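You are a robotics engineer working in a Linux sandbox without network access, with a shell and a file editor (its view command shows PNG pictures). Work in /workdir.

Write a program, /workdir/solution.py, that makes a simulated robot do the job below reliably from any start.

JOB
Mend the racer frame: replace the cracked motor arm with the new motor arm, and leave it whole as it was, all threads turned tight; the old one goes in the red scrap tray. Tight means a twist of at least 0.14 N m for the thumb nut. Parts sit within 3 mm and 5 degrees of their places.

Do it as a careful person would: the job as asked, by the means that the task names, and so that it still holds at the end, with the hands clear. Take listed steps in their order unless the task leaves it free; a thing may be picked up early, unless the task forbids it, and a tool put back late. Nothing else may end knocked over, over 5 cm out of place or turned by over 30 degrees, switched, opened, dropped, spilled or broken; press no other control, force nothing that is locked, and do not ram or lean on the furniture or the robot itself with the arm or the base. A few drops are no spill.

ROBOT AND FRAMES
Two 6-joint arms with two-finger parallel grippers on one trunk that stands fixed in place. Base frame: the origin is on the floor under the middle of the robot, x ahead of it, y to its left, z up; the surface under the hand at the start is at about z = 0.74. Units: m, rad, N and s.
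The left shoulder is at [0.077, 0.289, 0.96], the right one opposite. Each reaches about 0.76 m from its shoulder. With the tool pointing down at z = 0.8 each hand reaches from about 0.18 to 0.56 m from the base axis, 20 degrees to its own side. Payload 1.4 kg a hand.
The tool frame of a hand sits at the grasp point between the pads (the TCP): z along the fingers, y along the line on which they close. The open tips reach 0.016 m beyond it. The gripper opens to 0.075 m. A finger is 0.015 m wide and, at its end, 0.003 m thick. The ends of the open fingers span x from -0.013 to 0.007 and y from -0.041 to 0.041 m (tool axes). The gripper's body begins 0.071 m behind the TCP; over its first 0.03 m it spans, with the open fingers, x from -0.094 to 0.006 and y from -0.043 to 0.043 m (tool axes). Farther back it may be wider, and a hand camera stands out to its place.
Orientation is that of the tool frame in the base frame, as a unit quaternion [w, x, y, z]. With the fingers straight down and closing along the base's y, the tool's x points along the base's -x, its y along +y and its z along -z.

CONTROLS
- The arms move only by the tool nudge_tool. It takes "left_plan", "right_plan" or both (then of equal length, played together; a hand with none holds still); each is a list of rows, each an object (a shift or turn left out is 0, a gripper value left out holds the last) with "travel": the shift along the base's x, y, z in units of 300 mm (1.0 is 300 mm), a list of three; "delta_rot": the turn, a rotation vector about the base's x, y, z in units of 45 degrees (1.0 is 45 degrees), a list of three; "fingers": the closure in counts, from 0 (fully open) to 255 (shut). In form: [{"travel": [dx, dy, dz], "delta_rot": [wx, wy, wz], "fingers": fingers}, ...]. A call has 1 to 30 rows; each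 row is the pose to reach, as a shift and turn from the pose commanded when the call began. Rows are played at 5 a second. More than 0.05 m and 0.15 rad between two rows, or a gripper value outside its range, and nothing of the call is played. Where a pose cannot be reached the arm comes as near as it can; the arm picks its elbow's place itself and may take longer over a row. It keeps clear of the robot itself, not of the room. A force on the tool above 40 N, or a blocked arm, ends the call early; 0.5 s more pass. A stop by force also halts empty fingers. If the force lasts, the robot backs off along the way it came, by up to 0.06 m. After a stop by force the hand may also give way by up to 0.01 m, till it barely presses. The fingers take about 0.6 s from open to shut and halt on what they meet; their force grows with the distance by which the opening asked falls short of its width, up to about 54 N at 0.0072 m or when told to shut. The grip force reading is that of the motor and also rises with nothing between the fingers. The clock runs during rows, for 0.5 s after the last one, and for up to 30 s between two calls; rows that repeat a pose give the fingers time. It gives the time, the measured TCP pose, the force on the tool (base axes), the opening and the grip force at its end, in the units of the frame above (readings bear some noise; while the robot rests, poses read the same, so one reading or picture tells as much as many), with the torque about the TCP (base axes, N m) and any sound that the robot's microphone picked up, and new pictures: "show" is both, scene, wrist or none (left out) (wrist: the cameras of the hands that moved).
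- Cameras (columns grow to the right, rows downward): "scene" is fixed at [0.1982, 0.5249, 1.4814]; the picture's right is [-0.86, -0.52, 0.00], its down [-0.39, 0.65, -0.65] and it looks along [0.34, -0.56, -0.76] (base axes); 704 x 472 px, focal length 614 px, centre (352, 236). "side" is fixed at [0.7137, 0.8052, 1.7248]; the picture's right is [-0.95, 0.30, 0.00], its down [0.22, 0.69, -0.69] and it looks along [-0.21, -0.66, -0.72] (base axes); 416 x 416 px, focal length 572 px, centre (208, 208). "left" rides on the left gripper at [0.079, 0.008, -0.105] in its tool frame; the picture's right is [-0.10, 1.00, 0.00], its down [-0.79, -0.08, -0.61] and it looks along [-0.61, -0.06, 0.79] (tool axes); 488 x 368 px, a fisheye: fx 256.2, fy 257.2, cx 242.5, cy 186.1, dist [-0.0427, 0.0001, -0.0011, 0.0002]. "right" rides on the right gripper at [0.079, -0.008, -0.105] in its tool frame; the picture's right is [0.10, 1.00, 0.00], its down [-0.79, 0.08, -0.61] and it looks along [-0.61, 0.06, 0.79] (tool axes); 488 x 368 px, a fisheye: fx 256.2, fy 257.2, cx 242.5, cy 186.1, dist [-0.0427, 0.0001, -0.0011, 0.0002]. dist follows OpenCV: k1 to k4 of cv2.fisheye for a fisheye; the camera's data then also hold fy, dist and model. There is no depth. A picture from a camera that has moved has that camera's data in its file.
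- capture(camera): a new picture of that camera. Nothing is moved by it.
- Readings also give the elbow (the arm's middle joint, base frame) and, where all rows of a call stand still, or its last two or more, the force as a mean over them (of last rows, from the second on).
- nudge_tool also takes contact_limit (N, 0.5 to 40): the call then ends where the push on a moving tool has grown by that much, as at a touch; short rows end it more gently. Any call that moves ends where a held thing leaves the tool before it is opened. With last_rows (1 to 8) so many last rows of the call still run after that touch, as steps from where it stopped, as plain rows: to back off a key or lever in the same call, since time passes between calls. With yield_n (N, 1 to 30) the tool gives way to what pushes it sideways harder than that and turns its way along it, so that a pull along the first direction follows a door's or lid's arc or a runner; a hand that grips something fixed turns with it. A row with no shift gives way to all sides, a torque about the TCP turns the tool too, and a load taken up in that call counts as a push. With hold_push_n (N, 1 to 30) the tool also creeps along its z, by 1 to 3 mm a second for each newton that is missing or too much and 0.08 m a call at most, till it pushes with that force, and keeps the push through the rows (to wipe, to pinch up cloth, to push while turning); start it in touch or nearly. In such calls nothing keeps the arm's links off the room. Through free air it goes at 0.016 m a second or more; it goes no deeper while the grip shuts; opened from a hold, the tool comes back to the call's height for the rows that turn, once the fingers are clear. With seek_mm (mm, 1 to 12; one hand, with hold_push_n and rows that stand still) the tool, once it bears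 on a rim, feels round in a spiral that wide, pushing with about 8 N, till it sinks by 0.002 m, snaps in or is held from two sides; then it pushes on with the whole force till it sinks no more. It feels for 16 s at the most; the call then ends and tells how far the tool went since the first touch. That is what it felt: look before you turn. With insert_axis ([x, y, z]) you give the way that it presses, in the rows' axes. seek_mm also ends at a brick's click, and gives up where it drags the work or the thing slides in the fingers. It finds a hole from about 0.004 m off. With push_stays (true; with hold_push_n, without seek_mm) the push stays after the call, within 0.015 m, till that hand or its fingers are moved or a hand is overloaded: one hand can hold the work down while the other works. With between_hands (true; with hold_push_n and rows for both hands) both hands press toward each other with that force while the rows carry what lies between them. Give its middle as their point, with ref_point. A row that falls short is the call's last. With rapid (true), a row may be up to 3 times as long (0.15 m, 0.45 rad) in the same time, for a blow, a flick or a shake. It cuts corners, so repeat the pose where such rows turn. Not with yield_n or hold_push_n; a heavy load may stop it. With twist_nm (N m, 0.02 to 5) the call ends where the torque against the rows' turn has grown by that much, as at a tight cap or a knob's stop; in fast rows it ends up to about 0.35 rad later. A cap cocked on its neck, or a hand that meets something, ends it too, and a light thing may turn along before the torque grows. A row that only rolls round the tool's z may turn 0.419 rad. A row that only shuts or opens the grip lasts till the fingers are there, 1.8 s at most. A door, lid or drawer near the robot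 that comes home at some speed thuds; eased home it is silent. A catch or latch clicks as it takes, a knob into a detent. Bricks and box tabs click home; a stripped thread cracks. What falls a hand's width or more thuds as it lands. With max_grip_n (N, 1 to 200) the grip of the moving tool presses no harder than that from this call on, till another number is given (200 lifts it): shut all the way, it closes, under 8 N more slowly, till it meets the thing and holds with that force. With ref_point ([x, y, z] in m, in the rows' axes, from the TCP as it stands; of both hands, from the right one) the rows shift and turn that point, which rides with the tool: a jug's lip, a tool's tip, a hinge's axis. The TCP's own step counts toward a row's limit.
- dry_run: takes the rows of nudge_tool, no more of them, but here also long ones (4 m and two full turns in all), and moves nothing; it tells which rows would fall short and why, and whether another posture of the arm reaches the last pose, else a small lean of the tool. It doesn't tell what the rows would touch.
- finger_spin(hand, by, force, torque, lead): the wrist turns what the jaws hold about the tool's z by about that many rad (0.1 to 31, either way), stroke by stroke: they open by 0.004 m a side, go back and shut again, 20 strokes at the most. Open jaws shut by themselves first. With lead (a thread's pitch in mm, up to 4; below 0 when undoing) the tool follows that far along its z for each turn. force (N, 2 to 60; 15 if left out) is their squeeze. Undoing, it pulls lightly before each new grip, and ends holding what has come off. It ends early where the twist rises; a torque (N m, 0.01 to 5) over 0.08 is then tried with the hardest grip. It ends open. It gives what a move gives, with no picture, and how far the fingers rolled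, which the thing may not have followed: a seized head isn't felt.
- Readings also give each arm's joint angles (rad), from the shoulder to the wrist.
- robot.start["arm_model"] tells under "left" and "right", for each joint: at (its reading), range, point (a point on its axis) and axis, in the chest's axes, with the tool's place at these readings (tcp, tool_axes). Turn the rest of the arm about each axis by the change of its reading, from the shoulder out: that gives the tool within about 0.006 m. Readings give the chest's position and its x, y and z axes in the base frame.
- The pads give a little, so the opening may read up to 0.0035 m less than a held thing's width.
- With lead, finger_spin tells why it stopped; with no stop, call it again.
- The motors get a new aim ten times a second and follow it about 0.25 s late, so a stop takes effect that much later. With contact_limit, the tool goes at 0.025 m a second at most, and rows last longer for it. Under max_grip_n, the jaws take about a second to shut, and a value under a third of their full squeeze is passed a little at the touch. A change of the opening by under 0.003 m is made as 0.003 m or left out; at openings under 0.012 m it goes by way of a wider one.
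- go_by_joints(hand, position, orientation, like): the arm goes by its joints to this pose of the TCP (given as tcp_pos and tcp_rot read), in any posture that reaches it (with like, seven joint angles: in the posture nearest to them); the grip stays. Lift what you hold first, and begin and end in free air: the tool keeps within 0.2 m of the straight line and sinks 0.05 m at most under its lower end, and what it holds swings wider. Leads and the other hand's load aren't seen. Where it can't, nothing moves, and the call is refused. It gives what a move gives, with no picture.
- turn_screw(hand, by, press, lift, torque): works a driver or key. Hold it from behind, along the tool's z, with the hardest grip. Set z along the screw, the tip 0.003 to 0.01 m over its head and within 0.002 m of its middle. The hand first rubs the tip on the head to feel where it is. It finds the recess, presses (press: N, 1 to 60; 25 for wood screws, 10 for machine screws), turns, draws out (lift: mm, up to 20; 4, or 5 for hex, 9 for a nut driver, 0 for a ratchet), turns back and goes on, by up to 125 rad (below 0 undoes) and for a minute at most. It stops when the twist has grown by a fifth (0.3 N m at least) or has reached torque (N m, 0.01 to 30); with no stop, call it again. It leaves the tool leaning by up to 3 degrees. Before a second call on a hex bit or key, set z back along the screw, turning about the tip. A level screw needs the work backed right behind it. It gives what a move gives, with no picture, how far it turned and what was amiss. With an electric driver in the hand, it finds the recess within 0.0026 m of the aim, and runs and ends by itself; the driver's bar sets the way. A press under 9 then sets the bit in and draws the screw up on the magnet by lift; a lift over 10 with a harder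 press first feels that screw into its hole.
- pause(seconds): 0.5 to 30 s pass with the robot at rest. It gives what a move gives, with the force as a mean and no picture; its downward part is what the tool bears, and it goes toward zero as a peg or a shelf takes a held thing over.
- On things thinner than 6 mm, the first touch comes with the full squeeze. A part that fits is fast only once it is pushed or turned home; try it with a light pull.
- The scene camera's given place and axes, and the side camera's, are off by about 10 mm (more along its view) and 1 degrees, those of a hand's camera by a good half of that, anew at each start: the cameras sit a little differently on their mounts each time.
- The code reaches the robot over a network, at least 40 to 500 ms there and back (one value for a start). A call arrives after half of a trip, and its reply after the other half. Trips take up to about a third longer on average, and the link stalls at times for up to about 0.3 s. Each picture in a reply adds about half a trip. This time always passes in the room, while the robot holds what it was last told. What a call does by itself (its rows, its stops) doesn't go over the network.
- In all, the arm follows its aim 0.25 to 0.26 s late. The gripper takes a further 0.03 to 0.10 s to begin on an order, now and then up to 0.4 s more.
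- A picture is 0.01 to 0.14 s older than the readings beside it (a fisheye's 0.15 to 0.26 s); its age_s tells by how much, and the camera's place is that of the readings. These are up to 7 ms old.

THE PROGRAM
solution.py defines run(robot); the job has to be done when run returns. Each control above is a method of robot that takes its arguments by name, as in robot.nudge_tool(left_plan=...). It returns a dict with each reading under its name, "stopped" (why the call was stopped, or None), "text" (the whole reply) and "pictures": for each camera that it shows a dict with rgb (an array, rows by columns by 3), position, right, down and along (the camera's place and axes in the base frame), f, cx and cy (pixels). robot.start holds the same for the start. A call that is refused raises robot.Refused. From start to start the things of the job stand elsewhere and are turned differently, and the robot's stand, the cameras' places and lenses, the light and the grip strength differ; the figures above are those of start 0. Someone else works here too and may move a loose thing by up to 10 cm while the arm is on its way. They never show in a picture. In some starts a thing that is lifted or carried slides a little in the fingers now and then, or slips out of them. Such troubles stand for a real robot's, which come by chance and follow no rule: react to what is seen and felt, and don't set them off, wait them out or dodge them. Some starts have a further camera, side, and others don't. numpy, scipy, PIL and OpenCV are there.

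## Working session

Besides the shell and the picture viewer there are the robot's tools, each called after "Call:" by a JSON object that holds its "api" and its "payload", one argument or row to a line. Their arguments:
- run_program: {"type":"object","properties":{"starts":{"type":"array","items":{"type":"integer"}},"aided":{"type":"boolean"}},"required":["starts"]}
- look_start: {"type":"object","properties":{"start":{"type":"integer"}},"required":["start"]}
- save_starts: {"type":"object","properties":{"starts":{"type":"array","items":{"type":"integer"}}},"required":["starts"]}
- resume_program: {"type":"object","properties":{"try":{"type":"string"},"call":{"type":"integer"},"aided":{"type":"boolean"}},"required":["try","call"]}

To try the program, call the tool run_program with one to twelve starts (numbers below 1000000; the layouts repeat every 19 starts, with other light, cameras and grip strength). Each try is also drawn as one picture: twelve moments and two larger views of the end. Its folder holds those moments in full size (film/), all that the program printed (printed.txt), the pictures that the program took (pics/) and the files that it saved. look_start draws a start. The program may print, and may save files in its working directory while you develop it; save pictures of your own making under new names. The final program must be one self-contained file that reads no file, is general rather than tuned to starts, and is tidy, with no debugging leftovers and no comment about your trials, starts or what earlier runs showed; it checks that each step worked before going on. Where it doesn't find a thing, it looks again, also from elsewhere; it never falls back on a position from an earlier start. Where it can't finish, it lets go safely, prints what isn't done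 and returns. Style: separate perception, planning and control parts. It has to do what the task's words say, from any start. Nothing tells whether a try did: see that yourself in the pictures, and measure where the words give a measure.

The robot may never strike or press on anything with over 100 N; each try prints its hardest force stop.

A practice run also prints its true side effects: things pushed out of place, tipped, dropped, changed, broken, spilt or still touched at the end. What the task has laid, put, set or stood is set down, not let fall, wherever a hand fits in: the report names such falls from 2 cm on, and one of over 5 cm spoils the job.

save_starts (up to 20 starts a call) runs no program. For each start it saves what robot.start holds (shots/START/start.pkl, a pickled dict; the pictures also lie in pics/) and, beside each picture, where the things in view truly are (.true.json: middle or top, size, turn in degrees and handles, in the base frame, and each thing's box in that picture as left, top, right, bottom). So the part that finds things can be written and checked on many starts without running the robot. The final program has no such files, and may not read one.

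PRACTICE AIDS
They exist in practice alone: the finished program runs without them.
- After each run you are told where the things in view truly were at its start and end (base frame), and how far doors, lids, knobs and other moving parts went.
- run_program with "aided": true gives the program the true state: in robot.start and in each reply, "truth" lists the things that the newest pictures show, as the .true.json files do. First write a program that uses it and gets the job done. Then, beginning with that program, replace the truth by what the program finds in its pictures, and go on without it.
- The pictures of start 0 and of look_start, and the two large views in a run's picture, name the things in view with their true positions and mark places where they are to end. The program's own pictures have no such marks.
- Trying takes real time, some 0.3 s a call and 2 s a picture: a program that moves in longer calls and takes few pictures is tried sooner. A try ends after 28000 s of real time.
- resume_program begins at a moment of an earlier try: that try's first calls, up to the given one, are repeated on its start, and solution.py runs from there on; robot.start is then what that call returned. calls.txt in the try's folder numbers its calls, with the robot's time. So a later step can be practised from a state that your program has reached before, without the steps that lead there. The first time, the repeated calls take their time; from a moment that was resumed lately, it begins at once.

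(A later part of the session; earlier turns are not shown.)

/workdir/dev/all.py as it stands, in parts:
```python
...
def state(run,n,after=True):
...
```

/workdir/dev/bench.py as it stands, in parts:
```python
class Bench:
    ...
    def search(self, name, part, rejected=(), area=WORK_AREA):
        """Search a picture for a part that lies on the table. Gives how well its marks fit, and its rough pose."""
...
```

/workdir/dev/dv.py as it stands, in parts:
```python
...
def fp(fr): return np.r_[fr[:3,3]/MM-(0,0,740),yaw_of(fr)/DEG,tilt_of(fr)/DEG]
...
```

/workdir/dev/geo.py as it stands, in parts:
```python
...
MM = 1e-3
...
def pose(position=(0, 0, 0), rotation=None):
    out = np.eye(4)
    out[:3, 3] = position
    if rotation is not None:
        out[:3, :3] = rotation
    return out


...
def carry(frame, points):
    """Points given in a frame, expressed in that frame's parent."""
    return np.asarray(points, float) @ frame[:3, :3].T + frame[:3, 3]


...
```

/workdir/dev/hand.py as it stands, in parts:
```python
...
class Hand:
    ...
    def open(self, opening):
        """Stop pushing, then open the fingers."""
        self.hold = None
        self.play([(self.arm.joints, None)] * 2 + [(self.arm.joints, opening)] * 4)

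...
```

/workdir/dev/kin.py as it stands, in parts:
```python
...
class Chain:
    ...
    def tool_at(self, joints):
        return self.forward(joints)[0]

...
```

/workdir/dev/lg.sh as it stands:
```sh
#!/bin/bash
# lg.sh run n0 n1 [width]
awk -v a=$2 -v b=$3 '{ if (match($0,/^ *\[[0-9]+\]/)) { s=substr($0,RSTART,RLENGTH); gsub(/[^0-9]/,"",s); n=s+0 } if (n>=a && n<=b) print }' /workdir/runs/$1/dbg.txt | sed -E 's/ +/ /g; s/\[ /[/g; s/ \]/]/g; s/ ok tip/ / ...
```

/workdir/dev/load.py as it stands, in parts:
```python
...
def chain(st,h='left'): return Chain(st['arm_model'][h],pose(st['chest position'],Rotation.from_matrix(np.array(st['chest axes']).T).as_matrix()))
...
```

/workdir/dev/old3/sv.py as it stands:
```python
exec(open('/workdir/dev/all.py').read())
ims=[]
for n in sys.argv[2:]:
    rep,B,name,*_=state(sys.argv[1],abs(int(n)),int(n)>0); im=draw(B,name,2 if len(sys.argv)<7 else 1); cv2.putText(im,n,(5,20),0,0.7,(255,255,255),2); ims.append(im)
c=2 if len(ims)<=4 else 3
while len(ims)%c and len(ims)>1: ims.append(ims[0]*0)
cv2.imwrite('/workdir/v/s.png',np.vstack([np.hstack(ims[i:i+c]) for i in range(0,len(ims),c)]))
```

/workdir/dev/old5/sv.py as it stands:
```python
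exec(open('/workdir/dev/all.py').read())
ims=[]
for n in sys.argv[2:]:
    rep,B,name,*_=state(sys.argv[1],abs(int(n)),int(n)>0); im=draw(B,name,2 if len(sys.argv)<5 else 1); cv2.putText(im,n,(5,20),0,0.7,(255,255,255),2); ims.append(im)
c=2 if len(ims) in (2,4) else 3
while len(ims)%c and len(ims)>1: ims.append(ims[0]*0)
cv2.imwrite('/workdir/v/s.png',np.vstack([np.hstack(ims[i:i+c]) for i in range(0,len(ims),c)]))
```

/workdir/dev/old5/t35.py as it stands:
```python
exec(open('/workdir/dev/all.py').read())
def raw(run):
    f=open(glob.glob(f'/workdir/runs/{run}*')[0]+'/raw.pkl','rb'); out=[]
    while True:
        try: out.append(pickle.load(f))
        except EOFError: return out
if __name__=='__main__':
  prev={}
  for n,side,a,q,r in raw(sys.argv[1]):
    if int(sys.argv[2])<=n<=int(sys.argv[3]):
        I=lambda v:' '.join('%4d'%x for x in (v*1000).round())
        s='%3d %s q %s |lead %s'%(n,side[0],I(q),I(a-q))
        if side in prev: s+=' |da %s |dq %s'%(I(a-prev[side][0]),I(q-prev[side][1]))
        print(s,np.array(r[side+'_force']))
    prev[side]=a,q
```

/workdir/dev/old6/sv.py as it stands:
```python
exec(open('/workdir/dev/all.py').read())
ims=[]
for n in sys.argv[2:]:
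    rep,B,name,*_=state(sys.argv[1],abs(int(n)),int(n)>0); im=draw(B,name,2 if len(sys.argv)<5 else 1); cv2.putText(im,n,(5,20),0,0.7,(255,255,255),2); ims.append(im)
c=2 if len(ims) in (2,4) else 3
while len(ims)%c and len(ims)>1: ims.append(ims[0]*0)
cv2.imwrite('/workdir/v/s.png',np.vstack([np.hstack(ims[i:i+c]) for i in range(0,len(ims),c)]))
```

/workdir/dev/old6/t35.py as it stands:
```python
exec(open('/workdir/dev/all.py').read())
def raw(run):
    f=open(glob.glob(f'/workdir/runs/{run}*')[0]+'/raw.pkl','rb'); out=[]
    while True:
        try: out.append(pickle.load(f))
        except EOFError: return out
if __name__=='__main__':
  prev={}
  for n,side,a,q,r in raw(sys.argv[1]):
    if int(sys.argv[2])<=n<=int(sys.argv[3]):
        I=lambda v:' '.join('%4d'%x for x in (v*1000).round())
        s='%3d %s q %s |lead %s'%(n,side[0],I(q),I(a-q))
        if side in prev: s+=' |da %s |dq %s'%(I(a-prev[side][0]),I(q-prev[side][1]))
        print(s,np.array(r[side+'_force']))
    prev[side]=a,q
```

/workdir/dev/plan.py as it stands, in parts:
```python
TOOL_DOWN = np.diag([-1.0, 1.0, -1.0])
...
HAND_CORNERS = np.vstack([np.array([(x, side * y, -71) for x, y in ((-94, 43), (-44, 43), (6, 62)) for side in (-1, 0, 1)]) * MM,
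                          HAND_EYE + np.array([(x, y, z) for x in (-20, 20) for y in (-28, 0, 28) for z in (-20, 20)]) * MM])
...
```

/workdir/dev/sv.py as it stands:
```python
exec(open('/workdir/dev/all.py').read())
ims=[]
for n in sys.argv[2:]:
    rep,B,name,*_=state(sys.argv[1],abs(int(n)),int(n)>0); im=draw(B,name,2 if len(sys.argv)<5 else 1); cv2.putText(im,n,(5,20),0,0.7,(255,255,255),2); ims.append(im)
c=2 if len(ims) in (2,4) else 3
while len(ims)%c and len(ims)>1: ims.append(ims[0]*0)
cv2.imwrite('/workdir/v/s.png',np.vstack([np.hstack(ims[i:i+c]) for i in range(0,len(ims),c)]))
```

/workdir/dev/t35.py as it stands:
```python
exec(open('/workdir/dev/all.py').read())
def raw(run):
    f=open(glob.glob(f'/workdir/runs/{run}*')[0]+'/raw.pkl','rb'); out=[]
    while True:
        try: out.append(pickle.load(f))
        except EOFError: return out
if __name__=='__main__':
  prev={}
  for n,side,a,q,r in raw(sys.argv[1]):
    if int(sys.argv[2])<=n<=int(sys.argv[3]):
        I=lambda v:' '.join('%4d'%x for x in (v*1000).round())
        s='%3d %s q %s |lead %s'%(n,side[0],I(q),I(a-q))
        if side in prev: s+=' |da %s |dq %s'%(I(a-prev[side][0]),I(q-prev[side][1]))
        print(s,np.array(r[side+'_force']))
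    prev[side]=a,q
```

```bash
cd /workdir/dev; cat > t58.py <<'E'
exec(open('/workdir/dev/t35.py').read().split('if __name__')[0])
rep,B,name,*_=state('019_start67',160)
A=B.arms['left']
print(A.chain.limits)
for n,side,a,q,r in raw('019_start67'):
    if n in (155,160,167,170,180,185,190,200,210,225,240,255,270,283):
        s='%d'%n
        for j in (q,a):
            T=A.chain.tool_at(j); c=carry(T,HAND_CORNERS); k=c[:,0].argmin()
            s+='  tcp %s corner %d %s'%(fp(T@pose((0,0,0),TOOL_DOWN)),k,c[k]/MM)
        print(s, 'read',r['left_tcp_pos'])
E
python3 t58.py; cat t22.py; grep -E "hold \(|SETBACK" ../runs/019_start67/dbg.txt | tail -12
```

```text
[[-2.6  3. ]
 [-1.5  2.1]
 [ 0.7  3.1]
 [-1.5  1.5]
 [ 0.   3.1]
 [-2.1  2.1]]
155  tcp [ 237.2  274.7   31.4 -113.2    4.2] corner 0 [165.2 208.2 849.6]  tcp [ 235.6  273.9   22.2 -113.9    3.9] corner 0 [162.5 208.  839.9] read [0.2373, 0.2747, 0.7714]
160  tcp [ 236.4  275.1   31.1 -113.2    4.2] corner 0 [164.6 208.5 849.4]  tcp [ 224.4  273.7   14.5 -115.7    6.1] corner 0 [152.2 210.8 835.5] read [0.2365, 0.2751, 0.7711]
167  tcp [ 235.8  274.9   29.8 -113.3    4.4] corner 0 [163.9 208.8 848.4]  tcp [ 226.4  271.5   14.6 -115.3    6.5] corner 0 [154.6 209.4 836.6] read [0.2358, 0.2747, 0.7699]
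170  tcp [ 237.   275.9   13.9 -112.7    3.9] corner 0 [165.3 208.6 831.7]  tcp [ 223.4  272.4   -1.5 -115.4    6.5] corner 0 [151.9 210.  820.4] read [0.237, 0.2758, 0.754]
180  tcp [ 238.8  274.3   14.1 -112.8    4.1] corner 0 [166.9 207.7 832.3]  tcp [ 229.   269.5   -0.7 -115.2    6.3] corner 0 [156.8 207.7 821. ] read [0.2388, 0.2742, 0.754]
185  tcp [ 239.9  276.4   34.  -111.1   13.5] corner 0 [175.5 221.1 866.2]  tcp [ 228.   272.4   17.4 -114.1   15.2] corner 0 [163.4 222.4 852.5] read [0.2398, 0.2763, 0.774]
190  tcp [ 240.3  273.1   31.8 -111.7   14.1] corner 0 [175.4 219.6 864.8]  tcp [ 226.9  271.6   16.5 -114.    15.8] corner 0 [162.9 222.3 852.4] read [0.2402, 0.2731, 0.7718]
200  tcp [ 238.4  274.1   17.1 -111.4   14.2] corner 0 [174.1 220.2 850.3]  tcp [ 227.9  271.4    1.8 -113.4   16.1] corner 0 [164.  222.1 837.9] read [0.2383, 0.274, 0.7571]
210  tcp [ 237.8  273.7   31.7 -111.4   13.9] corner 0 [173.8 219.2 864.7]  tcp [ 225.9  270.7   16.7 -113.8   16.1] corner 0 [162.1 221.7 852.9] read [0.2379, 0.2737, 0.7718]
225  tcp [ 240.7  274.2   16.8 -111.2   14. ] corner 0 [176.1 220.1 849.6]  tcp [ 226.6  272.1    1.2 -113.4   16.1] corner 0 [162.9 222.7 837.3] read [0.2405, 0.274, 0.757]
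240  tcp [ 238.8  272.8   32.1 -111.9   14. ] corner 0 [173.9 219.3 865.1]  tcp [ 225.5  268.9   16.6 -114.7   15.9] corner 0 [161.  220.6 852.6] read [0.2387, 0.2727, 0.7722]
255  tcp [ 237.1  274.2   16.5 -111.1   14.2] corner 0 [173.5 219.8 849.8]  tcp [ 224.6  270.2    1.1 -113.7   16.4] corner 0 [161.1 221.6 837.7] read [0.2368, 0.2742, 0.7566]
270  tcp [ 238.5  273.5   31.9 -111.6   13.8] corner 0 [173.8 219.3 864.6]  tcp [ 225.9  269.4   16.4 -114.1   16.1] corner 0 [161.8 220.9 852.7] read [0.2386, 0.2733, 0.7719]
283  tcp [ 239.   274.    16.7 -111.8   13.9] corner 0 [174.2 220.1 849.5]  tcp [ 230.2  271.8    2.2 -114.7   14.8] corner 0 [164.4 221.9 836.5] read [0.2389, 0.2737, 0.757]
exec(open('/workdir/dev/all.py').read())
for n in range(19):
    st,b,a,tr=shot(n); t0=time.time(); rep=Repair(Fake(st)); rep.survey(); B=rep.bench; P=rep.handler.planner; t1=time.time(); L=B.arms['left']
    s='%d jig %s new %s/%s'%(n,fp(B.jig.world)[[0,1]].round(),fp(B.spare.world)[[0,1,3]].round().astype(int) if B.spare.placed else None,a['yaw'])
    sh=lambda r: r and (r.arm.side[0],round(r.heading/DEG),round(r.lean/DEG))
    def room(p): P.room=B.room(B.views,p)
    T=lambda f:True
    for nut,seat in zip(B.nuts,NUT_SEATS):
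        w=P.sweep(L,B.body.world@seat); room(nut); f=P.parking(Hold(L,nut,0,w.lean),T); nut.put(f,spread(0,0)); s+=' n%s'%fp(f)[[0,1,3]].round().astype(int)
        room(nut); s+='%s'%(sh(P.hold(nut,[L],f,leans=[w.lean]))[1:],)
    h=P.hold(B.plate,B.arms.values(),B.plate.world); s+=' plate %s'%(sh(h),)
    room(B.plate); f=P.parking(h,T); B.plate.put(f,spread(0,0)); s+=' %s'%fp(f)[[0,1,3]].round().astype(int)
    places = [flat_pose(0, 0, TRAY_FLOOR, yaw * DEG) @ flat_pose(-70 * MM, 0, 0) for yaw in (0, 180, 15, -15, 195, 165)]
    if B.tray.placed: s+=' crk %s'%(sh(P.hold(rep.cracked,[B.arms['right']],rep.cracked.world,[B.tray.world@p for p in places])),)
    rep.cracked.placed=False; goals=[B.body.world@rep.seat]; room(B.spare)
    h=P.hold(B.spare,B.arms.values(),B.spare.world,goals); s+=' new %s'%(sh(h),)
    if not h:
        h=P.hold(B.spare,B.arms.values(),B.spare.world); s+=' via %s'%(sh(h),)
        f=P.parking(h,lambda fr:P.hold(B.spare,B.arms.values(),fr,goals)); s+=' %s %s'%(None if f is None else fp(f)[[0,1,3]].round().astype(int),f is not None and sh(P.hold(B.spare,B.arms.values(),f,goals)))
    print(s,'%.1f %.1f'%(t1-t0,time.time()-t1),flush=True)
    hold ('left', 0, 10)
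    hold ('right', 180, 10)
    hold ('left', 180, 0)
[180] SETBACK the fingers did not get around the motor arm
    hold ('left', 180, 10)
[203] SETBACK the fingers did not get around the motor arm
    hold ('left', 180, 10)
[232] SETBACK the fingers did not get around the motor arm
    hold ('left', 180, 10)
[261] SETBACK the fingers did not get around the motor arm
    hold ('left', 180, 10)
[286] SETBACK the fingers did not get around the motor arm
```

```bash
cd /workdir/dev; cat > t59.py <<'E'
exec(open('/workdir/dev/t35.py').read().split('if __name__')[0])
base=None
for d in sorted(glob.glob('/workdir/runs/%s_*'%sys.argv[1])):
    run=os.path.basename(d)
    for n,side,a,q,r in raw(run):
        base=base or set(r)
        for k in set(r)-base:
            if 'force' in k and 'mean' in k: continue
            print(run,n,repr(k),str(r[k])[:200])
print(base)
E
python3 t59.py 019 | cut -c1-300 | tail -40; sed -n 150,158p ../runs/019_start67/calls.txt | cut -c1-300
```

```text
019_start74 192 "left joints allow a turn about the tool's z of" [2.094, -2.094]
019_start74 193 "left joints allow a turn about the tool's z of" [1.745, -2.618]
019_start74 198 "left joints allow a turn about the tool's z of" [2.094, -2.094]
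019_start74 199 "left joints allow a turn about the tool's z of" [2.094, -2.094]
019_start74 202 "left joints allow a turn about the tool's z of" [2.094, -2.094]
019_start74 203 "left joints allow a turn about the tool's z of" [2.094, -2.094]
019_start74 206 "left joints allow a turn about the tool's z of" [2.094, -2.094]
019_start74 207 "left joints allow a turn about the tool's z of" [2.269, -2.094]
019_start74 210 "left joints allow a turn about the tool's z of" [2.094, -2.094]
019_start74 211 "left joints allow a turn about the tool's z of" [2.094, -2.094]
019_start74 214 "left joints allow a turn about the tool's z of" [2.094, -2.094]
019_start74 215 "left joints allow a turn about the tool's z of" [1.745, -2.618]
019_start74 220 "left joints allow a turn about the tool's z of" [2.094, -2.094]
019_start74 221 "left joints allow a turn about the tool's z of" [1.745, -2.618]
019_start74 226 "left joints allow a turn about the tool's z of" [2.094, -2.094]
019_start74 227 "left joints allow a turn about the tool's z of" [2.094, -2.094]
019_start74 230 "left joints allow a turn about the tool's z of" [2.094, -2.094]
019_start74 231 "left joints allow a turn about the tool's z of" [2.094, -2.094]
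019_start74 234 "left joints allow a turn about the tool's z of" [2.094, -2.094]
019_start74 235 "left joints allow a turn about the tool's z of" [2.269, -2.094]
019_start74 238 "left joints allow a turn about the tool's z of" [2.094, -2.094]
019_start74 239 "left joints allow a turn about the tool's z of" [2.094, -2.094]
019_start74 242 "left joints allow a turn about the tool's z of" [2.094, -2.094]
019_start74 243 "left joints allow a turn about the tool's z of" [1.745, -2.618]
019_start74 248 "left joints allow a turn about the tool's z of" [2.094, -2.094]
019_start74 249 "left joints allow a turn about the tool's z of" [1.745, -2.618]
019_start74 254 "left joints allow a turn about the tool's z of" [2.094, -2.094]
019_start74 255 "left joints allow a turn about the tool's z of" [2.094, -2.094]
019_start74 258 "left joints allow a turn about the tool's z of" [2.094, -2.094]
019_start74 259 "left joints allow a turn about the tool's z of" [2.094, -2.094]
019_start74 262 "left joints allow a turn about the tool's z of" [2.094, -2.094]
019_start74 263 "left joints allow a turn about the tool's z of" [2.269, -2.094]
019_start74 266 "left joints allow a turn about the tool's z of" [2.094, -2.094]
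019_start74 267 "left joints allow a turn about the tool's z of" [2.094, -2.094]
019_start74 270 "left joints allow a turn about the tool's z of" [2.094, -2.094]
019_start74 271 "left joints allow a turn about the tool's z of" [1.745, -2.618]
019_start74 276 "left joints allow a turn about the tool's z of" [2.094, -2.094]
019_start74 277 "left joints allow a turn about the tool's z of" [1.745, -2.618]
019_start74 282 "left joints allow a turn about the tool's z of" [2.094, -2.094]
{"right joints allow a turn about the tool's z of", 'left_gripper_force', 'left_force', 'left_elbow', 'right_gripper_force', 'left_grip_width', 'right_torque', 'right_force', 'stopped', 'left_tcp_rot', 'right_tcp_pos', 'right_tcp_rot', 'chest position', 'chest axes', 'left_joint angles', 'right_elbo
150 636.0 s nudge_tool
151 636.8 s capture
152 637.5 s capture
153 644.5 s nudge_tool
154 650.5 s nudge_tool
155 653.3 s nudge_tool
156 654.8 s nudge_tool
157 656.3 s nudge_tool
158 658.0 s nudge_tool
```

```bash
cd /workdir/dev; python3 t59.py 019 | grep -v "allow a turn" | cut -c1-330 | awk '{c[$1]++; if (c[$1]<=7) print}' | head -60
```

```text
019_start67 155 'left hand out of reach, approached as far as the arm can' row 7 (row 7: the arm would meet the robot's body; short by 0.003 m and 0.0 rad)
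019_start67 156 'left hand out of reach, approached as far as the arm can' row 1 (row 1: the arm would meet the robot's body; short by 0.007 m and 0.017 rad)
019_start67 157 'left hand out of reach, approached as far as the arm can' row 1 (row 1: the arm would meet the robot's body; short by 0.006 m and 0.017 rad)
```

```bash
cd /workdir/dev; for r in 73 59; do echo == $r; awk '/-- tighten/{c++} c==2' ../runs/019_start$r/dbg.txt | sed -E 's/ +/ /g; s/racer.*\) h/h/' | cut -c1-130 | head -40; done
```

```text
== 73
[331] -- tighten
[333] T [0.0, -0.09, 0.01] F [1.8, -1.8, -0.7] w20.5 g44
[334] T [0.01, 0.06, 0.02] F [3.6, -0.8, 0.5] w20.5 g45
[335] T [-0.1, 0.01, 0.03] F [-1.0, 1.0, -0.5] w20.5 g44
[336] T [0.03, 0.1, 0.02] F [2.4, -0.7, 0.6] w20.5 g44
[337] T [-0.07, 0.07, 0.06] F [1.9, -1.9, -0.2] w20.5 g44
[338] T [-0.06, 0.06, 0.07] F [1.5, -0.5, 1.1] w20.5 g45
[339] T [-0.12, -0.04, 0.06] F [-2.4, 1.8, -0.3] w20.5 g45
[340] T [0.0, 0.07, 0.11] F [-1.4, 1.5, -0.9] w20.5 g44
[341] T [0.0, -0.12, 0.07] F [-3.3, 1.7, -0.1] w20.5 g45
[342] T [0.0, -0.14, 0.1] F [-3.2, 1.5, 0.0] w20.5 g45
[343] T [-0.02, -0.16, 0.11] F [-3.7, 1.7, 0.3] w20.5 g45
[344] ok tip [528.8 49.1 39.6 39.9] w32.6 F[0.3 0.4 0.8] h 0.26 | thumb true [532 49 41] y-13 t0 err [-3.8 -0.5 0.3]
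[346] T [0.06, 0.02, 0.09] F [2.6, -2.5, 1.5] w20.3 g44
[347] T [0.03, -0.07, 0.08] F [1.8, -1.3, 0.7] w20.3 g44
[348] T [-0.02, -0.05, 0.15] F [2.7, -2.2, -0.3] w20.3 g44
[349] T [-0.05, -0.09, 0.2] F [1.7, -1.5, 0.5] w20.3 g44
[350] T [0.04, 0.01, 0.23] F [2.5, -2.4, 0.1] w20.3 g44
[351] T [-0.07, 0.01, 0.34] F [-1.3, 0.4, 0.0] w20.5 g44
[353] ok tip [525.7 50.7 61.5 -28.3] w39.4 F[-0.2 0.6 -0.2] h -0.04 | thumb true [532 49 41] y-69 t0 err [-3.5 0.2 -0. ]
[353] ==== STEP 9 withdraw
[353] -- rest
[354] -- rest
== 59
[322] -- tighten
[324] T [0.07, 0.12, -0.01] F [1.8, -1.2, -0.2] w20.8 g44
[325] T [-0.06, -0.06, 0.03] F [1.4, -1.5, 0.3] w20.8 g45
[326] T [0.03, -0.11, 0.08] F [1.4, -0.7, 0.7] w20.8 g44
[327] T [-0.03, -0.17, 0.09] F [0.7, -0.1, -0.1] w20.8 g44
[328] T [-0.08, 0.06, 0.07] F [2.0, -0.4, 2.0] w20.8 g44
[329] T [-0.01, -0.12, 0.08] F [1.8, -0.6, -1.5] w20.8 g44
[330] T [-0.14, -0.05, 0.08] F [-1.4, 0.5, 0.3] w20.8 g44
[331] T [-0.07, 0.08, 0.09] F [-1.9, 0.2, 0.0] w20.8 g44
[332] T [-0.08, 0.05, 0.07] F [-1.5, -0.1, -0.6] w20.5 g43
[333] T [0.01, -0.03, 0.1] F [-1.6, 0.3, -0.1] w20.5 g42
[334] T [0.02, -0.08, 0.08] F [-2.3, -0.4, -0.8] w20.3 g42
[335] T [0.02, 0.11, 0.1] F [-2.7, 0.4, -0.5] w20.3 g42
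[336] ok tip [584.7 154.2 41.5 55.5] w33.2 F[-4.9 2.3 0.4] h -0.02 | thumb true [582 149 41] y-159 t0 err [ 0.9 2. -0. ]
[338] T [0.02, 0.05, 0.1] F [2.9, -1.0, 0.8] w20.8 g46
[339] T [-0.01, -0.06, 0.15] F [1.5, -2.2, -0.2] w20.8 g46
[340] T [-0.11, -0.07, 0.15] F [1.5, -0.8, 0.7] w20.8 g45
[341] T [0.01, -0.04, 0.16] F [0.7, -0.4, -0.4] w20.3 g43
[342] T [-0.08, -0.07, 0.23] F [2.8, -0.7, 0.0] w20.5 g43
[343] T [-0.04, -0.05, 0.28] F [0.9, -0.9, -0.3] w20.8 g45
[344] T [-0.04, -0.05, 0.12] F [-1.6, -0.3, 0.5] w20.5 g44
[345] T [-0.05, -0.21, 0.33] F [-4.8, 0.0, 1.0] w20.5 g44
[347] ok tip [581.7 151.8 60.8 -36.3] w39.4 F[-0.7 0.1 0.1] h -0.26 | thumb true [582 149 41] y161 t0 err [ 1.3 3. -0.3]
[347] ==== STEP 9 withdraw
[347] -- rest
[348] -- rest
```

```bash
cd /workdir/dev; cat > tq.py <<'E'
import re,sys,glob
for d in sorted(glob.glob('/workdir/runs/%s_*'%sys.argv[1])):
    L=open(d+'/dbg.txt').read().split('\n'); out=[]; on=False
    for l in L:
        if '-- tighten' in l: on=True; cur=[]; out.append(cur)
        elif '====' in l or 'SETBACK' in l: on=False
        elif on:
            m=re.search(r'T \[(.*?)\]',l)
            if m: cur.append('%d'%round(100*float(m.group(1).split(',')[2])))
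            m=re.search(r'thumb true \[(.*?)\] y(-?\d+)',l)
            if m: cur.append('<%s>'%m.group(2))
    sw=[re.sub(' +',' ',l.strip()) for l in L if l.strip().startswith('sweep')][-2:]
    print(d[-7:],*sw)
    for c in out: print('    ',' '.join(c[-26:]))
E
python3 tq.py 019; python3 tq.py 016
```

```text
start57 sweep [ 10. -90. 80.] sweep [ 35. -75. 25.]
     0 7 3 3 5 6 -2 9 5 5 6 5 <-92> <-92> 8 13 17 20 30 26 11 29 26 14 31 <-140>
     11 7 8 5 11 7 7 <-51> 8 15 14 14 18 29 24 15 21 <-117> 19 27 13 28 20 13 23 <-119>
start58 sweep [ 10. -90. 90.] sweep [ 10. -90. 90.]
     4 3 8 5 2 11 17 30 32 <-142>
     3 5 9 10 13 12 20 20 30 36 <-126>
start59 sweep [ 10. -90. 90.] sweep [ 35. -85. 55.]
     5 9 2 4 1 12 19 29 29 21 25 28 11 32 <-146>
     -1 3 8 9 7 8 8 9 7 10 8 10 <-159> 10 15 15 16 23 28 12 33 <161>
start62 sweep [ 10. -90. 90.] sweep [ 30. -85. 50.]
     1 0 6 4 5 11 13 22 28 42 <-129>
     8 10 12 7 11 12 13 16 22 26 26 18 <160> 25 16 34 <158>
start64 sweep [ 10. -90. 85.] sweep [ 35. -65. 15.]
start65 sweep [ 10. -90. 80.] sweep [ 35. -70. 20.]
start66 sweep [ 10. -90. 90.] sweep [ 10. -90. 90.]
     5 -1 6 8 7 13 15 21 25 30 14 26 24 15 31 <-127>
     12 6 4 4 8 14 13 18 29 33 <-157>
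start67 sweep [ 10. -90. 80.] sweep [ 25. -90. 35.]
start70 sweep [ 10. -90. 90.] sweep [ 35. -75. 35.]
     5 2 0 8 10 21 24 26 17 33 <-127>
     <-100> <-100> <-100> <-100> 20 17 19 29 13 21 28 18 17 18 <-106> <-106> <-106> <-106> 18 20 11 28 19 14 25 <-108>
start72 sweep [ 10. -90. 90.] sweep [ 10. -90. 90.]
     0 1 7 5 6 3 11 10 20 24 34 <-167>
     4 7 8 10 14 15 16 22 29 28 10 34 <-152>
start73 sweep [ 10. -90. 80.] sweep [ 20. -90. 40.]
     2 3 2 6 4 6 6 2 3 3 5 9 9 7 5 <-94> <-94> <-94> 4 14 16 23 34 <-136>
     1 2 3 2 6 7 6 11 7 10 11 <-13> 9 8 15 20 23 34 <-69>
start74 sweep [ 10. -90. 85.] sweep [ 35. -75. 30.]
start38 sweep [ 35. -75. 25.] sweep [ 10. -90. 80.]
     3 4 5 4 5 4 7 4 5 8 11 3 8 2 9 <-87> 2 10 15 19 32 <-135>
     5 9 5 9 8 7 7 8 6 <-47> 13 11 12 17 15 20 27 24 8 <-124> 13 22 23 17 26 <-126>
     23 18 32 <-141>
start39 sweep [ 10. -90. 90.] sweep [ 10. -90. 90.]
     3 4 5 8 8 10 16 23 28 38 <-127>
     7 7 7 8 11 13 13 19 19 25 32 <-172>
     21 24 35 <-131>
start40 sweep [ 35. -85. 55.] sweep [ 10. -90. 90.]
     3 0 3 6 6 8 16 25 34 <-118>
     2 5 4 6 8 19 11 11 11 11 13 18 <-157> 11 18 43 <-171>
     25 40 <-123>
start43 sweep [ 35. -85. 55.] sweep [ 35. -85. 55.]
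     -2 5 5 3 6 11 11 16 24 32 <-128>
start45 sweep [ 10. -90. 80.] sweep [ 10. -90. 80.]
     3 4 6 4 0 8 7 3 1 9 3 3 8 8 8 <-93> 9 9 16 20 32 <-134>
     6 <-40> 8 10 13 16 8 11 14 <-109> <-109> 13 14 18 23 24 21 12 <-141> 17 17 26 12 28 23 <-143>
     10 23 36 <-140>
start46 sweep [ 10. -90. 85.] sweep [ 35. -70. 20.]
start47 sweep [ 10. -90. 90.] sweep [ 10. -90. 90.]
     7 1 2 7 7 11 16 20 35 <-117>
     9 10 11 15 13 20 21 30 26 12 27 22 17 28 <-143>
     15 36 <-122>
start48 sweep [ 10. -90. 75.] sweep [ 35. -90. 40.]
start50 sweep [ 15. -90. 60.] sweep [ 10. -90. 85.]
     3 5 0 5 2 6 5 6 6 12 12 18 14 20 33 <-130>
     8 5 7 5 10 11 9 12 12 15 17 23 25 <-159> 20 10 35 <-162>
     17 22 34 <-138>
start51 sweep [ 10. -90. 90.] sweep [ 35. -75. 35.]
start54 sweep [ 10. -90. 80.] sweep [ 20. -90. 35.]
start56 sweep [ 25. -90. 30.] sweep [ 10. -90. 80.]
     1 2 1 4 2 3 2 5 4 6 3 4 2 3 7 <-94> 10 9 17 23 30 33 <-143>
     9 11 14 13 19 19 36 <-62>
     36 <-146>
```

```bash
cd /workdir/dev; for r in 66 59 72 58; do echo == $r; grep -n "SETBACK" ../runs/019_start$r/dbg.txt; done; grep -B9 -A10 "SETBACK" ../runs/019_start66/dbg.txt | sed -E 's/ +/ /g' | cut -c1-210
```

```text
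== 66
216:[132] SETBACK the scrap tray was not where it was expected
== 59
320:[213] SETBACK the thumb nut was not where it was expected
== 72
240:[154] SETBACK the motor arm slipped out of the fingers
338:[230] SETBACK the motor arm did not go home
431:[296] SETBACK the thumb nut was not where it was expected
== 58
324:[220] SETBACK the thumb nut slipped out of the fingers
[128] -- look_at
[129] ok tip [476.2 -17.1 160.7 34.1] w15.0 F[-1.3 -1.4 -1.8] crk 80/112 !crk 55/112 racer 844/968 () held [ 40.8 -181.8 144.5 -145.5 10.8] | crack true [464 -16 174] y-146 t11 err [ 8.5 -3.4 0.7]
 search right scrap tray 0.53 [480. -51. 0. -90. 0.]
 search scene scrap tray 0.51 [528. -48. 0. -90. 0.]
 search side scrap tray 0.47 [510. -24. 0. -55. 0.]
[131] -- look_at
[132] ok tip [478. -49.1 87.5 30.6] w15.0 F[ 2.1 0.8 -0.2] !crk 57/112 !crk 56/114 racer 899/1052 () held [ 45.6 -217. 71. -149.2 11.1] | crack true [467 -48 101] y-149 t11 err [ 7.1 -3. 0.5]
 search right scrap tray 0.50 [481. -53. 0. -85. 0.]
[132] ok tip [478. -48.8 87.4 30.6] w15.0 F[ 2.1 0.8 -0.2] crk 100/112 !crk 101/111 racer 909/1057 () tray 228/355 held [ 45.5 -216.7 71.1 -149.1 11. ] | crack true [467 -48 101] y-149 t11 err [ 7.1 -2.7 0.5]
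[132] SETBACK the scrap tray was not where it was expected
[132] ==== STEP 4 putting the cracked arm in the scrap tray
[132] -- set_down
[133] ok tip [481. -52.7 80. 89.8] w15.0 F[-0.1 1.2 -1.1] crk 98/104 !crk 99/103 racer 356/472 () tray 186/226 held [ -4.7 -189.3 74.9 -89.3 0.6] | crack true [473 -56 93] y-90 t1 err [ 8. -3.6 0.1]
[134] ok tip [476. -55.6 14. 88.4] w15.0 F[ 0.7 -0.4 0.3] !crk 37/112 !crk 36/112 racer 60/65 () tray 217/311 held [ -8.7 -192.3 8.8 -90.2 1.3] | crack true [472 -56 27] y-90 t1 err [ 4.1 -6.5 0.2]
[135] ok tip [480.5 -47.4 8.8 89.2] w15.0 F[-1.5 -0.7 2.7] !crk 44/112 !crk 44/112 !racer 37/67 () tray 159/206 held [ -4.2 -183.9 5. -90.1 0.7] | crack true [476 -50 22] y-90 t1 err [ 4.3 -4.6 -0.2]
[135] -- let_go
[137] ok tip [480.2 -50. 23.4 89. ] w34.0 F[-1. 0.3 -0.5] racer 152/203 () crk 87/148 | crack true [476 -50 21] y-90 t0 err [ 6.5 -6.2 0.5]
[137] ==== STEP 5 fitting the new arm
 hold None
 hold ('left', 0, 10)
```

```bash
cd /workdir/dev; ./lg.sh 019_start59 204 214 190; echo; ./lg.sh 019_start72 287 297 190
```

```text
[204]  [528. 155.8 66.9 1.] w48.1 F[0.1 -0.5 -0.8] racer 923/1032 (plate 154/164 new 102/123) | clamp true [529 151 39] y-89 t0 err [1.4 3.6 0.]
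[204] ==== STEP 7 screwing a thumb nut on
[204] -- rest
 sweep [10. -90. 90.]
[204] -- start_on_thread
 hold ('left', 80, 10)
[206] -- rest
[206] -- close_in
[207]  [522.6 312.1 78. -9.] w39.2 F[2.3 0.1 0.3] racer 948/1133 (plate 149/199 new 51/54) n0 103/127 | thumb true [522 300 8] y-128 t0 err [0.9 7.9 0.]
[208] BAD tip [523.1 312.1 25.8 -8.9] w39.2 F[-1.6 -0.7 -0.6] racer 457/560 (plate 70/109 new 13/14) !n0 24/113 | thumb true [576 307 8] y-143 t0 err [-53.1 1. 0.]
[208] -- wait
[209] BAD tip [523.2 312. 25.6 -8.9] w39.2 F[-1.2 -0.1 1.2] racer 474/562 (plate 77/109 new 13/14) !n0 26/113 | thumb true [576 307 8] y-143 t0 err [-53.1 1. 0.]
[209] -- seek
[209] -- look_at
[209] -- rest
[210]  [523.6 307.8 159.3 1.] w39.2 F[0.7 0.4 0.4] racer 963/1076 (plate 149/201 new 46/49)
 search left thumb nut 0.94 [576. 315. 0. 0. 0.]
 search scene thumb nut 0.96 [579. 315. 0. 0. 0.]
 search side thumb nut 0.90 [579. 513. 0. 0. 0.]
[212] -- look_at
[212] -- rest
[213]  [581.1 312.2 82.8 1.4] w39.2 F[-4.6 -0.6 0.1] racer 634/707 (plate 81/108)
 search left thumb nut 0.88 [577. 313. 0. 0. 0.]
[213]  [581.2 312.1 82.8 1.4] w39.2 F[-4.6 -0.6 0.1] racer 634/707 (plate 81/109) n0 106/120 | thumb true [576 307 8] y-143 t0 err [0.7 7. 0.]
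[213] SETBACK the thumb nut was not where it was expected
[213] ==== STEP 7 screwing a thumb nut on
[213] -- rest
 sweep [10. -90. 90.]
[213] -- start_on_thread
 hold ('left', 0, 10)

[287]  [482.4 152.8 64.6 0.5] w48.2 F[1.7 -0.5 -1.1] racer 908/986 (plate 144/145 new 83/107) | clamp true [480 150 39] y-90 t0 err [5.4 2.1 -0.]
[287] ==== STEP 7 screwing a thumb nut on
[287] -- rest
 sweep [10. -90. 90.]
[287] -- start_on_thread
 hold ('left', 80, 10)
[289] -- rest
[289] -- close_in
[290]  [445.9 317.1 80. -9.5] w38.1 F[2. -1.2 -0.2] racer 869/984 (plate 129/166 new 88/96) n0 99/115 | thumb true [443 309 8] y-135 t0 err [4.7 6.4 0.]
[291] BAD tip [447.5 317.1 24.6 -9.4] w38.1 F[-0.4 1. 0.8] racer 550/603 (plate 63/91 new 55/63) !n0 11/106 | thumb true [404 391 8] y-137 t0 err [43.7 -75.6 0.]
[291] -- wait
[292] BAD tip [447.4 317.1 24.6 -9.4] w38.1 F[-1.4 -0.5 0.3] racer 554/603 (plate 63/91 new 53/62) !n0 10/106 | thumb true [404 391 8] y-137 t0 err [43.7 -75.5 0.]
[292] -- seek
[292] -- look_at
[292] -- rest
[293]  [446.6 314.5 160.9 2.1] w38.1 F[1.5 0.1 0.1] racer 1187/1315 (plate 175/196 new 88/94)
 search left thumb nut 0.77 [408. 399. 0. 0. 0.]
 search scene thumb nut 0.91 [408. 396. 0. 0. 0.]
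 search side thumb nut 0.95 [408. 399. 0. 0. 0.]
[295] -- look_at
[295] -- rest
[296]  [406.8 400.3 79.3 16.] w38.1 F[-0.3 -0.7 1.1] racer 600/669 (plate 79/117)
 search left thumb nut 0.90 [406. 400. 0. 0. 0.]
[296]  [406.6 400.5 79.4 16.] w38.1 F[-0.3 -0.7 1.1] racer 601/670 (plate 80/118) n0 100/119 | thumb true [404 391 8] y-137 t0 err [2.3 8.1 0.]
[296] SETBACK the thumb nut was not where it was expected
[296] ==== STEP 7 screwing a thumb nut on
[296] -- rest
 sweep [10. -90. 90.]
[296] -- start_on_thread
 hold ('left', 0, 10)
```

```bash
cd /workdir/dev; ./lg.sh 019_start72 150 232 175 | grep -v "^ *search" | awk 'NR<22 || NR%3==0 || /offer|SETBACK|hold/' | sed -E 's/racer [0-9]+\/[0-9]+ \(\)//; s/ true//' | head -70
```

```text
[150] -- take_hold
[150]  [520.7 346.2 3.2 -52.7] w15.0 F[-1.7 -1.7 3.9] new 76/79 !new 76/79  held [-7. 248.1 -0.1 -52.2 0.7] | motor [516 338 18] y-53 t1 err [6.8 5.2 -0.]
[151]  [517.2 347.1 12.9 -52.6] w15.0 F[1. -0.1 -0.9] new 73/79 !new 73/79  held [-10.4 249.1 10.1 -52.3 0.1] | motor [512 338 26] y-53 t2 err [7.4 6.2 1.
[151] -- park
 hold None
 hold None
 hold ('right', 180, 30)
 parking [252. 48. 0. -30. 0.]
[153] -- set_down
 [154] STOPPED stopped in row 4 (left hand): the held thing left the tool; the commanded pose is now the measured one
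 [154] > stopped in row 4 (left hand): the held thing left the tool; the commanded pose is now the measured one
[154] SETBACK the motor arm slipped out of the fingers
[154] ==== STEP 5 fitting the new arm
[154] -- seek
[154] -- look_at
[154] -- rest
[156]  [510.7 343.2 158.9 5.6] w18.0 F[1.7 0.2 0.1] 
[158] -- look_at
[158] -- rest
[159]  [516. 347.2 81.5 5.7] w18.0 F[-1.6 -0.1 1.5] 
[159]  [515.8 348.2 81.4 5.7] w18.0 F[-1.6 -0.1 1.5]  new 145/168 | motor [505 341 17] y-54 t0 err [4.9 8. 0.5]
 hold ('left', 180, -10)
[161] -- close_in
[164]  [507.1 349.3 13.1 126.] w34.1 F[-0.1 -0.2 -0.3]  new 70/107 | motor [505 341 17] y-54 t0 err [6.4 5.9 0.5]
[167]  [509.4 349.8 3.2 125.8] w33.9 F[-1.2 0. 1.9]  new 69/98 | motor [505 341 17] y-54 t0 err [5.8 5.6 0.5]
[169] -- take_hold
[169]  [511.2 350.1 3.5 125.7] w15.2 F[-0.6 1. 3.7] !new 21/52 !new 16/53  held [-13.2 251.3 0. -54.4 0.2] | motor [506 342 17] y-55 t0 err [6.6 5.9 0.5]
[170] -- offer
[171]  [439.3 108.8 82.2 45.2] w15.2 F[-2.8 1.3 -0.5] new 27/44 !new 30/47  held [1.1 3.5 79.1 -135.4 0.4] | motor [431 105 94] y-135 t1 err [6.2 1.8 2.1]
[174]  [437.5 105.3 35.1 45.6] w15.2 F[-1.4 0.2 -0.2] new 38/51 new 52/71  held [-1.1 -0.2 31.8 -135.1 0.4] | motor [430 102 48] y-135 t0 err [5. 0.9 0.9]
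[177]  [440. 104.5 36. 45.7] w15.2 F[-0.3 0.8 -1.1] new 39/52 new 50/71  held [1.4 -0.8 32.7 -134.9 0.4] | motor [432 101 49] y-135 t1 err [5.4 1. 0.8]
[180]  [439.9 105.7 33.3 45.9] w15.2 F[-0.3 -0.2 1.4] new 40/54 !new 44/70  held [1.2 0.9 30.1 -134.7 0.5] | motor [432 103 47] y-135 t1 err [5.3 0.2 0.]
[183]  [439.6 103.9 33.3 45.6] w15.2 F[-1. 0.3 3.8] new 44/55 !new 50/64  held [1.3 -0.9 29.5 -135. 0.2] | motor [432 101 47] y-135 t1 err [5.1 0.6 0.]
 offer -> [1.5 6.5]
[184] -- offer
[187]  [437.9 101.8 39. 45.2] w15.2 F[-0.8 0.9 4.1] new 64/76 !new 54/70  held [2.1 -0.5 35.6 -135.1 0.3] | motor [432 100 53] y-135 t8 err [5.8 1.9 0.1]
[190]  [437.3 101.3 34.9 45.3] w15.2 F[1.9 0.6 4.3] !new 25/73 new 39/69  held [1.3 -0.7 31.2 -134.9 0.4] | motor [430 99 48] y-135 t2 err [7.1 2.4 0.6]
[193]  [437.2 101.3 34.4 45.4] w15.2 F[-2.5 0.6 3.3] !new 22/74 !new 30/55  held [1.1 -0.7 30.5 -134.9 0.1] | motor [430 99 48] y-135 t2 err [7. 2.3 0.1]
 offer -> [1.4 7.3]
[194] -- offer
[197]  [436.5 102. 36.1 45.3] w15.2 F[-2.2 1.2 -0.8] !new 22/74 !new 26/52  held [0.5 0. 32.4 -135. 0.1] | motor [429 100 50] y-135 t2 err [7.3 2. -0.1]
[200]  [436.7 101.9 33.7 45.3] w15.2 F[0.2 -0.5 1.7] !new 22/73 !new 28/60  held [0.8 0. 30.1 -135. 0.3] | motor [429 100 48] y-135 t2 err [7.5 1.9 -0.6]
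[203]  [436.9 101.8 33.5 45.4] w15.2 F[-3.5 1.3 4.8] !new 24/73 !new 23/59  held [0.9 0. 29.9 -135. 0.1] | motor [429 100 47] y-135 t2 err [7.7 1.7 0.2]
 offer -> [0.9 6.8]
[203] -- offer
[204]  [432.9 103. 37.9 45.7] w15.2 F[2.1 0.2 -1.3] !new 21/66 !new 23/54  held [-3.1 1.3 33.8 -135. 0.8] | motor [426 101 52] y-135 t2 err [6.9 1.9 -0.4]
[207]  [436.6 102.1 36.1 45.4] w15.2 F[0.5 -0.2 -0.7] !new 24/74 !new 27/55  held [0.6 0.5 32.6 -135. 0.3] | motor [429 100 50] y-135 t2 err [7.4 2. -0.2]
[210]  [436.6 101.4 33.4 45.3] w15.2 F[-1.6 -0.1 1.4] !new 24/71 !new 28/60  held [0.7 -0.2 29.6 -135. 0.1] | motor [429 99 48] y-135 t2 err [7.4 2.4 -0.9
[213]  [436.5 101.3 32.8 45.3] w15.2 F[-0.2 0. 4.8] !new 23/75 !new 26/58  held [0.6 -0.2 29.2 -135. 0.1] | motor [429 99 47] y-135 t2 err [7.3 2.2 -0.5]
 offer -> [0.6 5.9]
[214] -- offer
[217]  [435.9 101.5 35.3 45.3] w15.2 F[-1.3 -0.7 0.] !new 23/74 !new 25/57  held [0.1 0.1 31.6 -135. 0.1] | motor [429 99 50] y-135 t2 err [6.7 2.4 -1.]
[220]  [436.6 101.2 32.6 45.3] w15.2 F[0.2 -0.1 3.5] !new 24/71 !new 30/68  held [0.8 -0.1 29. -135. 0.2] | motor [429 99 47] y-135 t2 err [7.4 2.2 -0.7]
[223]  [436.6 101.1 32.2 45.3] w15.2 F[-0.9 0.8 6.2] !new 23/72 !new 32/67  held [0.8 -0. 28.6 -135. 0.1] | motor [429 99 47] y-135 t2 err [7.4 2.1 -1.1]
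 offer -> [0.8 5.5]
 parking [528. 384. 0. -180. 0.]
[227]  [464.8 387.2 13.2 1.1] w15.2 F[-0.6 0.3 1.2] new 75/91 !new 60/72  held [48. 235.1 14. 179.9 2.] | motor [459 381 26] y180 t2 err [1.8 6.2 3.1]
[230]  [458.2 385. 17.8 0.7] w34.1 F[3.5 0. -0.6]  new 98/124 | motor [455 380 17] y180 t0 err [2.7 5.5 0.5]
[230] SETBACK the motor arm did not go home
 hold ('left', 180, 10)
```

```bash
cd /workdir/dev; python3 sv.py 019_start72 169 180 187 200; ./lg.sh 019_start72 184 192 200
```

```text
[184]  [439.5 103.8 33.2 45.5] w15.2 F[0.1 0. 4.5] new 42/55 new 50/69 racer 482/491 () held [1.2 -0.8 29.6 -135. 0.2] | motor true [432 101 47] y-135 t1 err [5. 0.5 -0.1]
 offer -> [1.5 6.5]
[184] -- offer
[185]  [434.6 105.5 37.3 45.8] w15.2 F[0. 0.1 -1.] new 32/45 new 54/62 racer 459/465 () held [-1.3 3.1 43.1 -135.1 7.3] | motor true [428 103 51] y-135 t2 err [5.5 1.2 0.7]
[186]  [438.2 101.6 39.8 45.8] w15.2 F[-1.9 -0.4 1.1] new 66/74 !new 56/79 racer 429/443 () held [2.1 -0.2 37.1 -134.6 0.3] | motor true [432 100 54] y-135 t8 err [6.2 1.8 0.2]
[187]  [437.9 101.8 39. 45.2] w15.2 F[-0.8 0.9 4.1] new 64/76 !new 54/70 racer 419/429 () held [2.1 -0.5 35.6 -135.1 0.3] | motor true [432 100 53] y-135 t8 err [5.8 1.9 0.1]
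[188]  [437.9 101.7 39. 45.3] w15.2 F[1.4 0.2 5.2] new 66/75 !new 54/66 racer 419/429 () held [2. -0.5 35.5 -135.1 0.2] | motor true [432 100 53] y-135 t8 err [5.8 1.7 -0.1]
[189]  [437.9 101.8 38.9 45.3] w15.2 F[0.7 0. 5.2] new 65/75 !new 66/77 racer 420/430 () held [1.9 -0.4 35.2 -135.1 0.2] | motor true [432 100 53] y-135 t7 err [5.7 1.7 -0.4]
[190]  [437.3 101.3 34.9 45.3] w15.2 F[1.9 0.6 4.3] !new 25/73 new 39/69 racer 407/416 () held [1.3 -0.7 31.2 -134.9 0.4] | motor true [430 99 48] y-135 t2 err [7.1 2.4 0.6]
[191]  [437.2 101.3 34.2 45.3] w15.2 F[2.4 -0.1 4.2] !new 22/76 new 33/56 racer 404/416 () held [1.1 -0.7 30.7 -134.9 0.5] | motor true [430 99 48] y-135 t2 err [6.9 2.3 -0.1]
[192]  [437.1 101.4 34.5 45.4] w15.2 F[-2. 0.4 4.1] !new 22/74 new 33/58 racer 402/414 () held [1. -0.7 30.8 -134.9 0.3] | motor true [430 99 48] y-135 t2 err [6.9 2.4 0.2]
```

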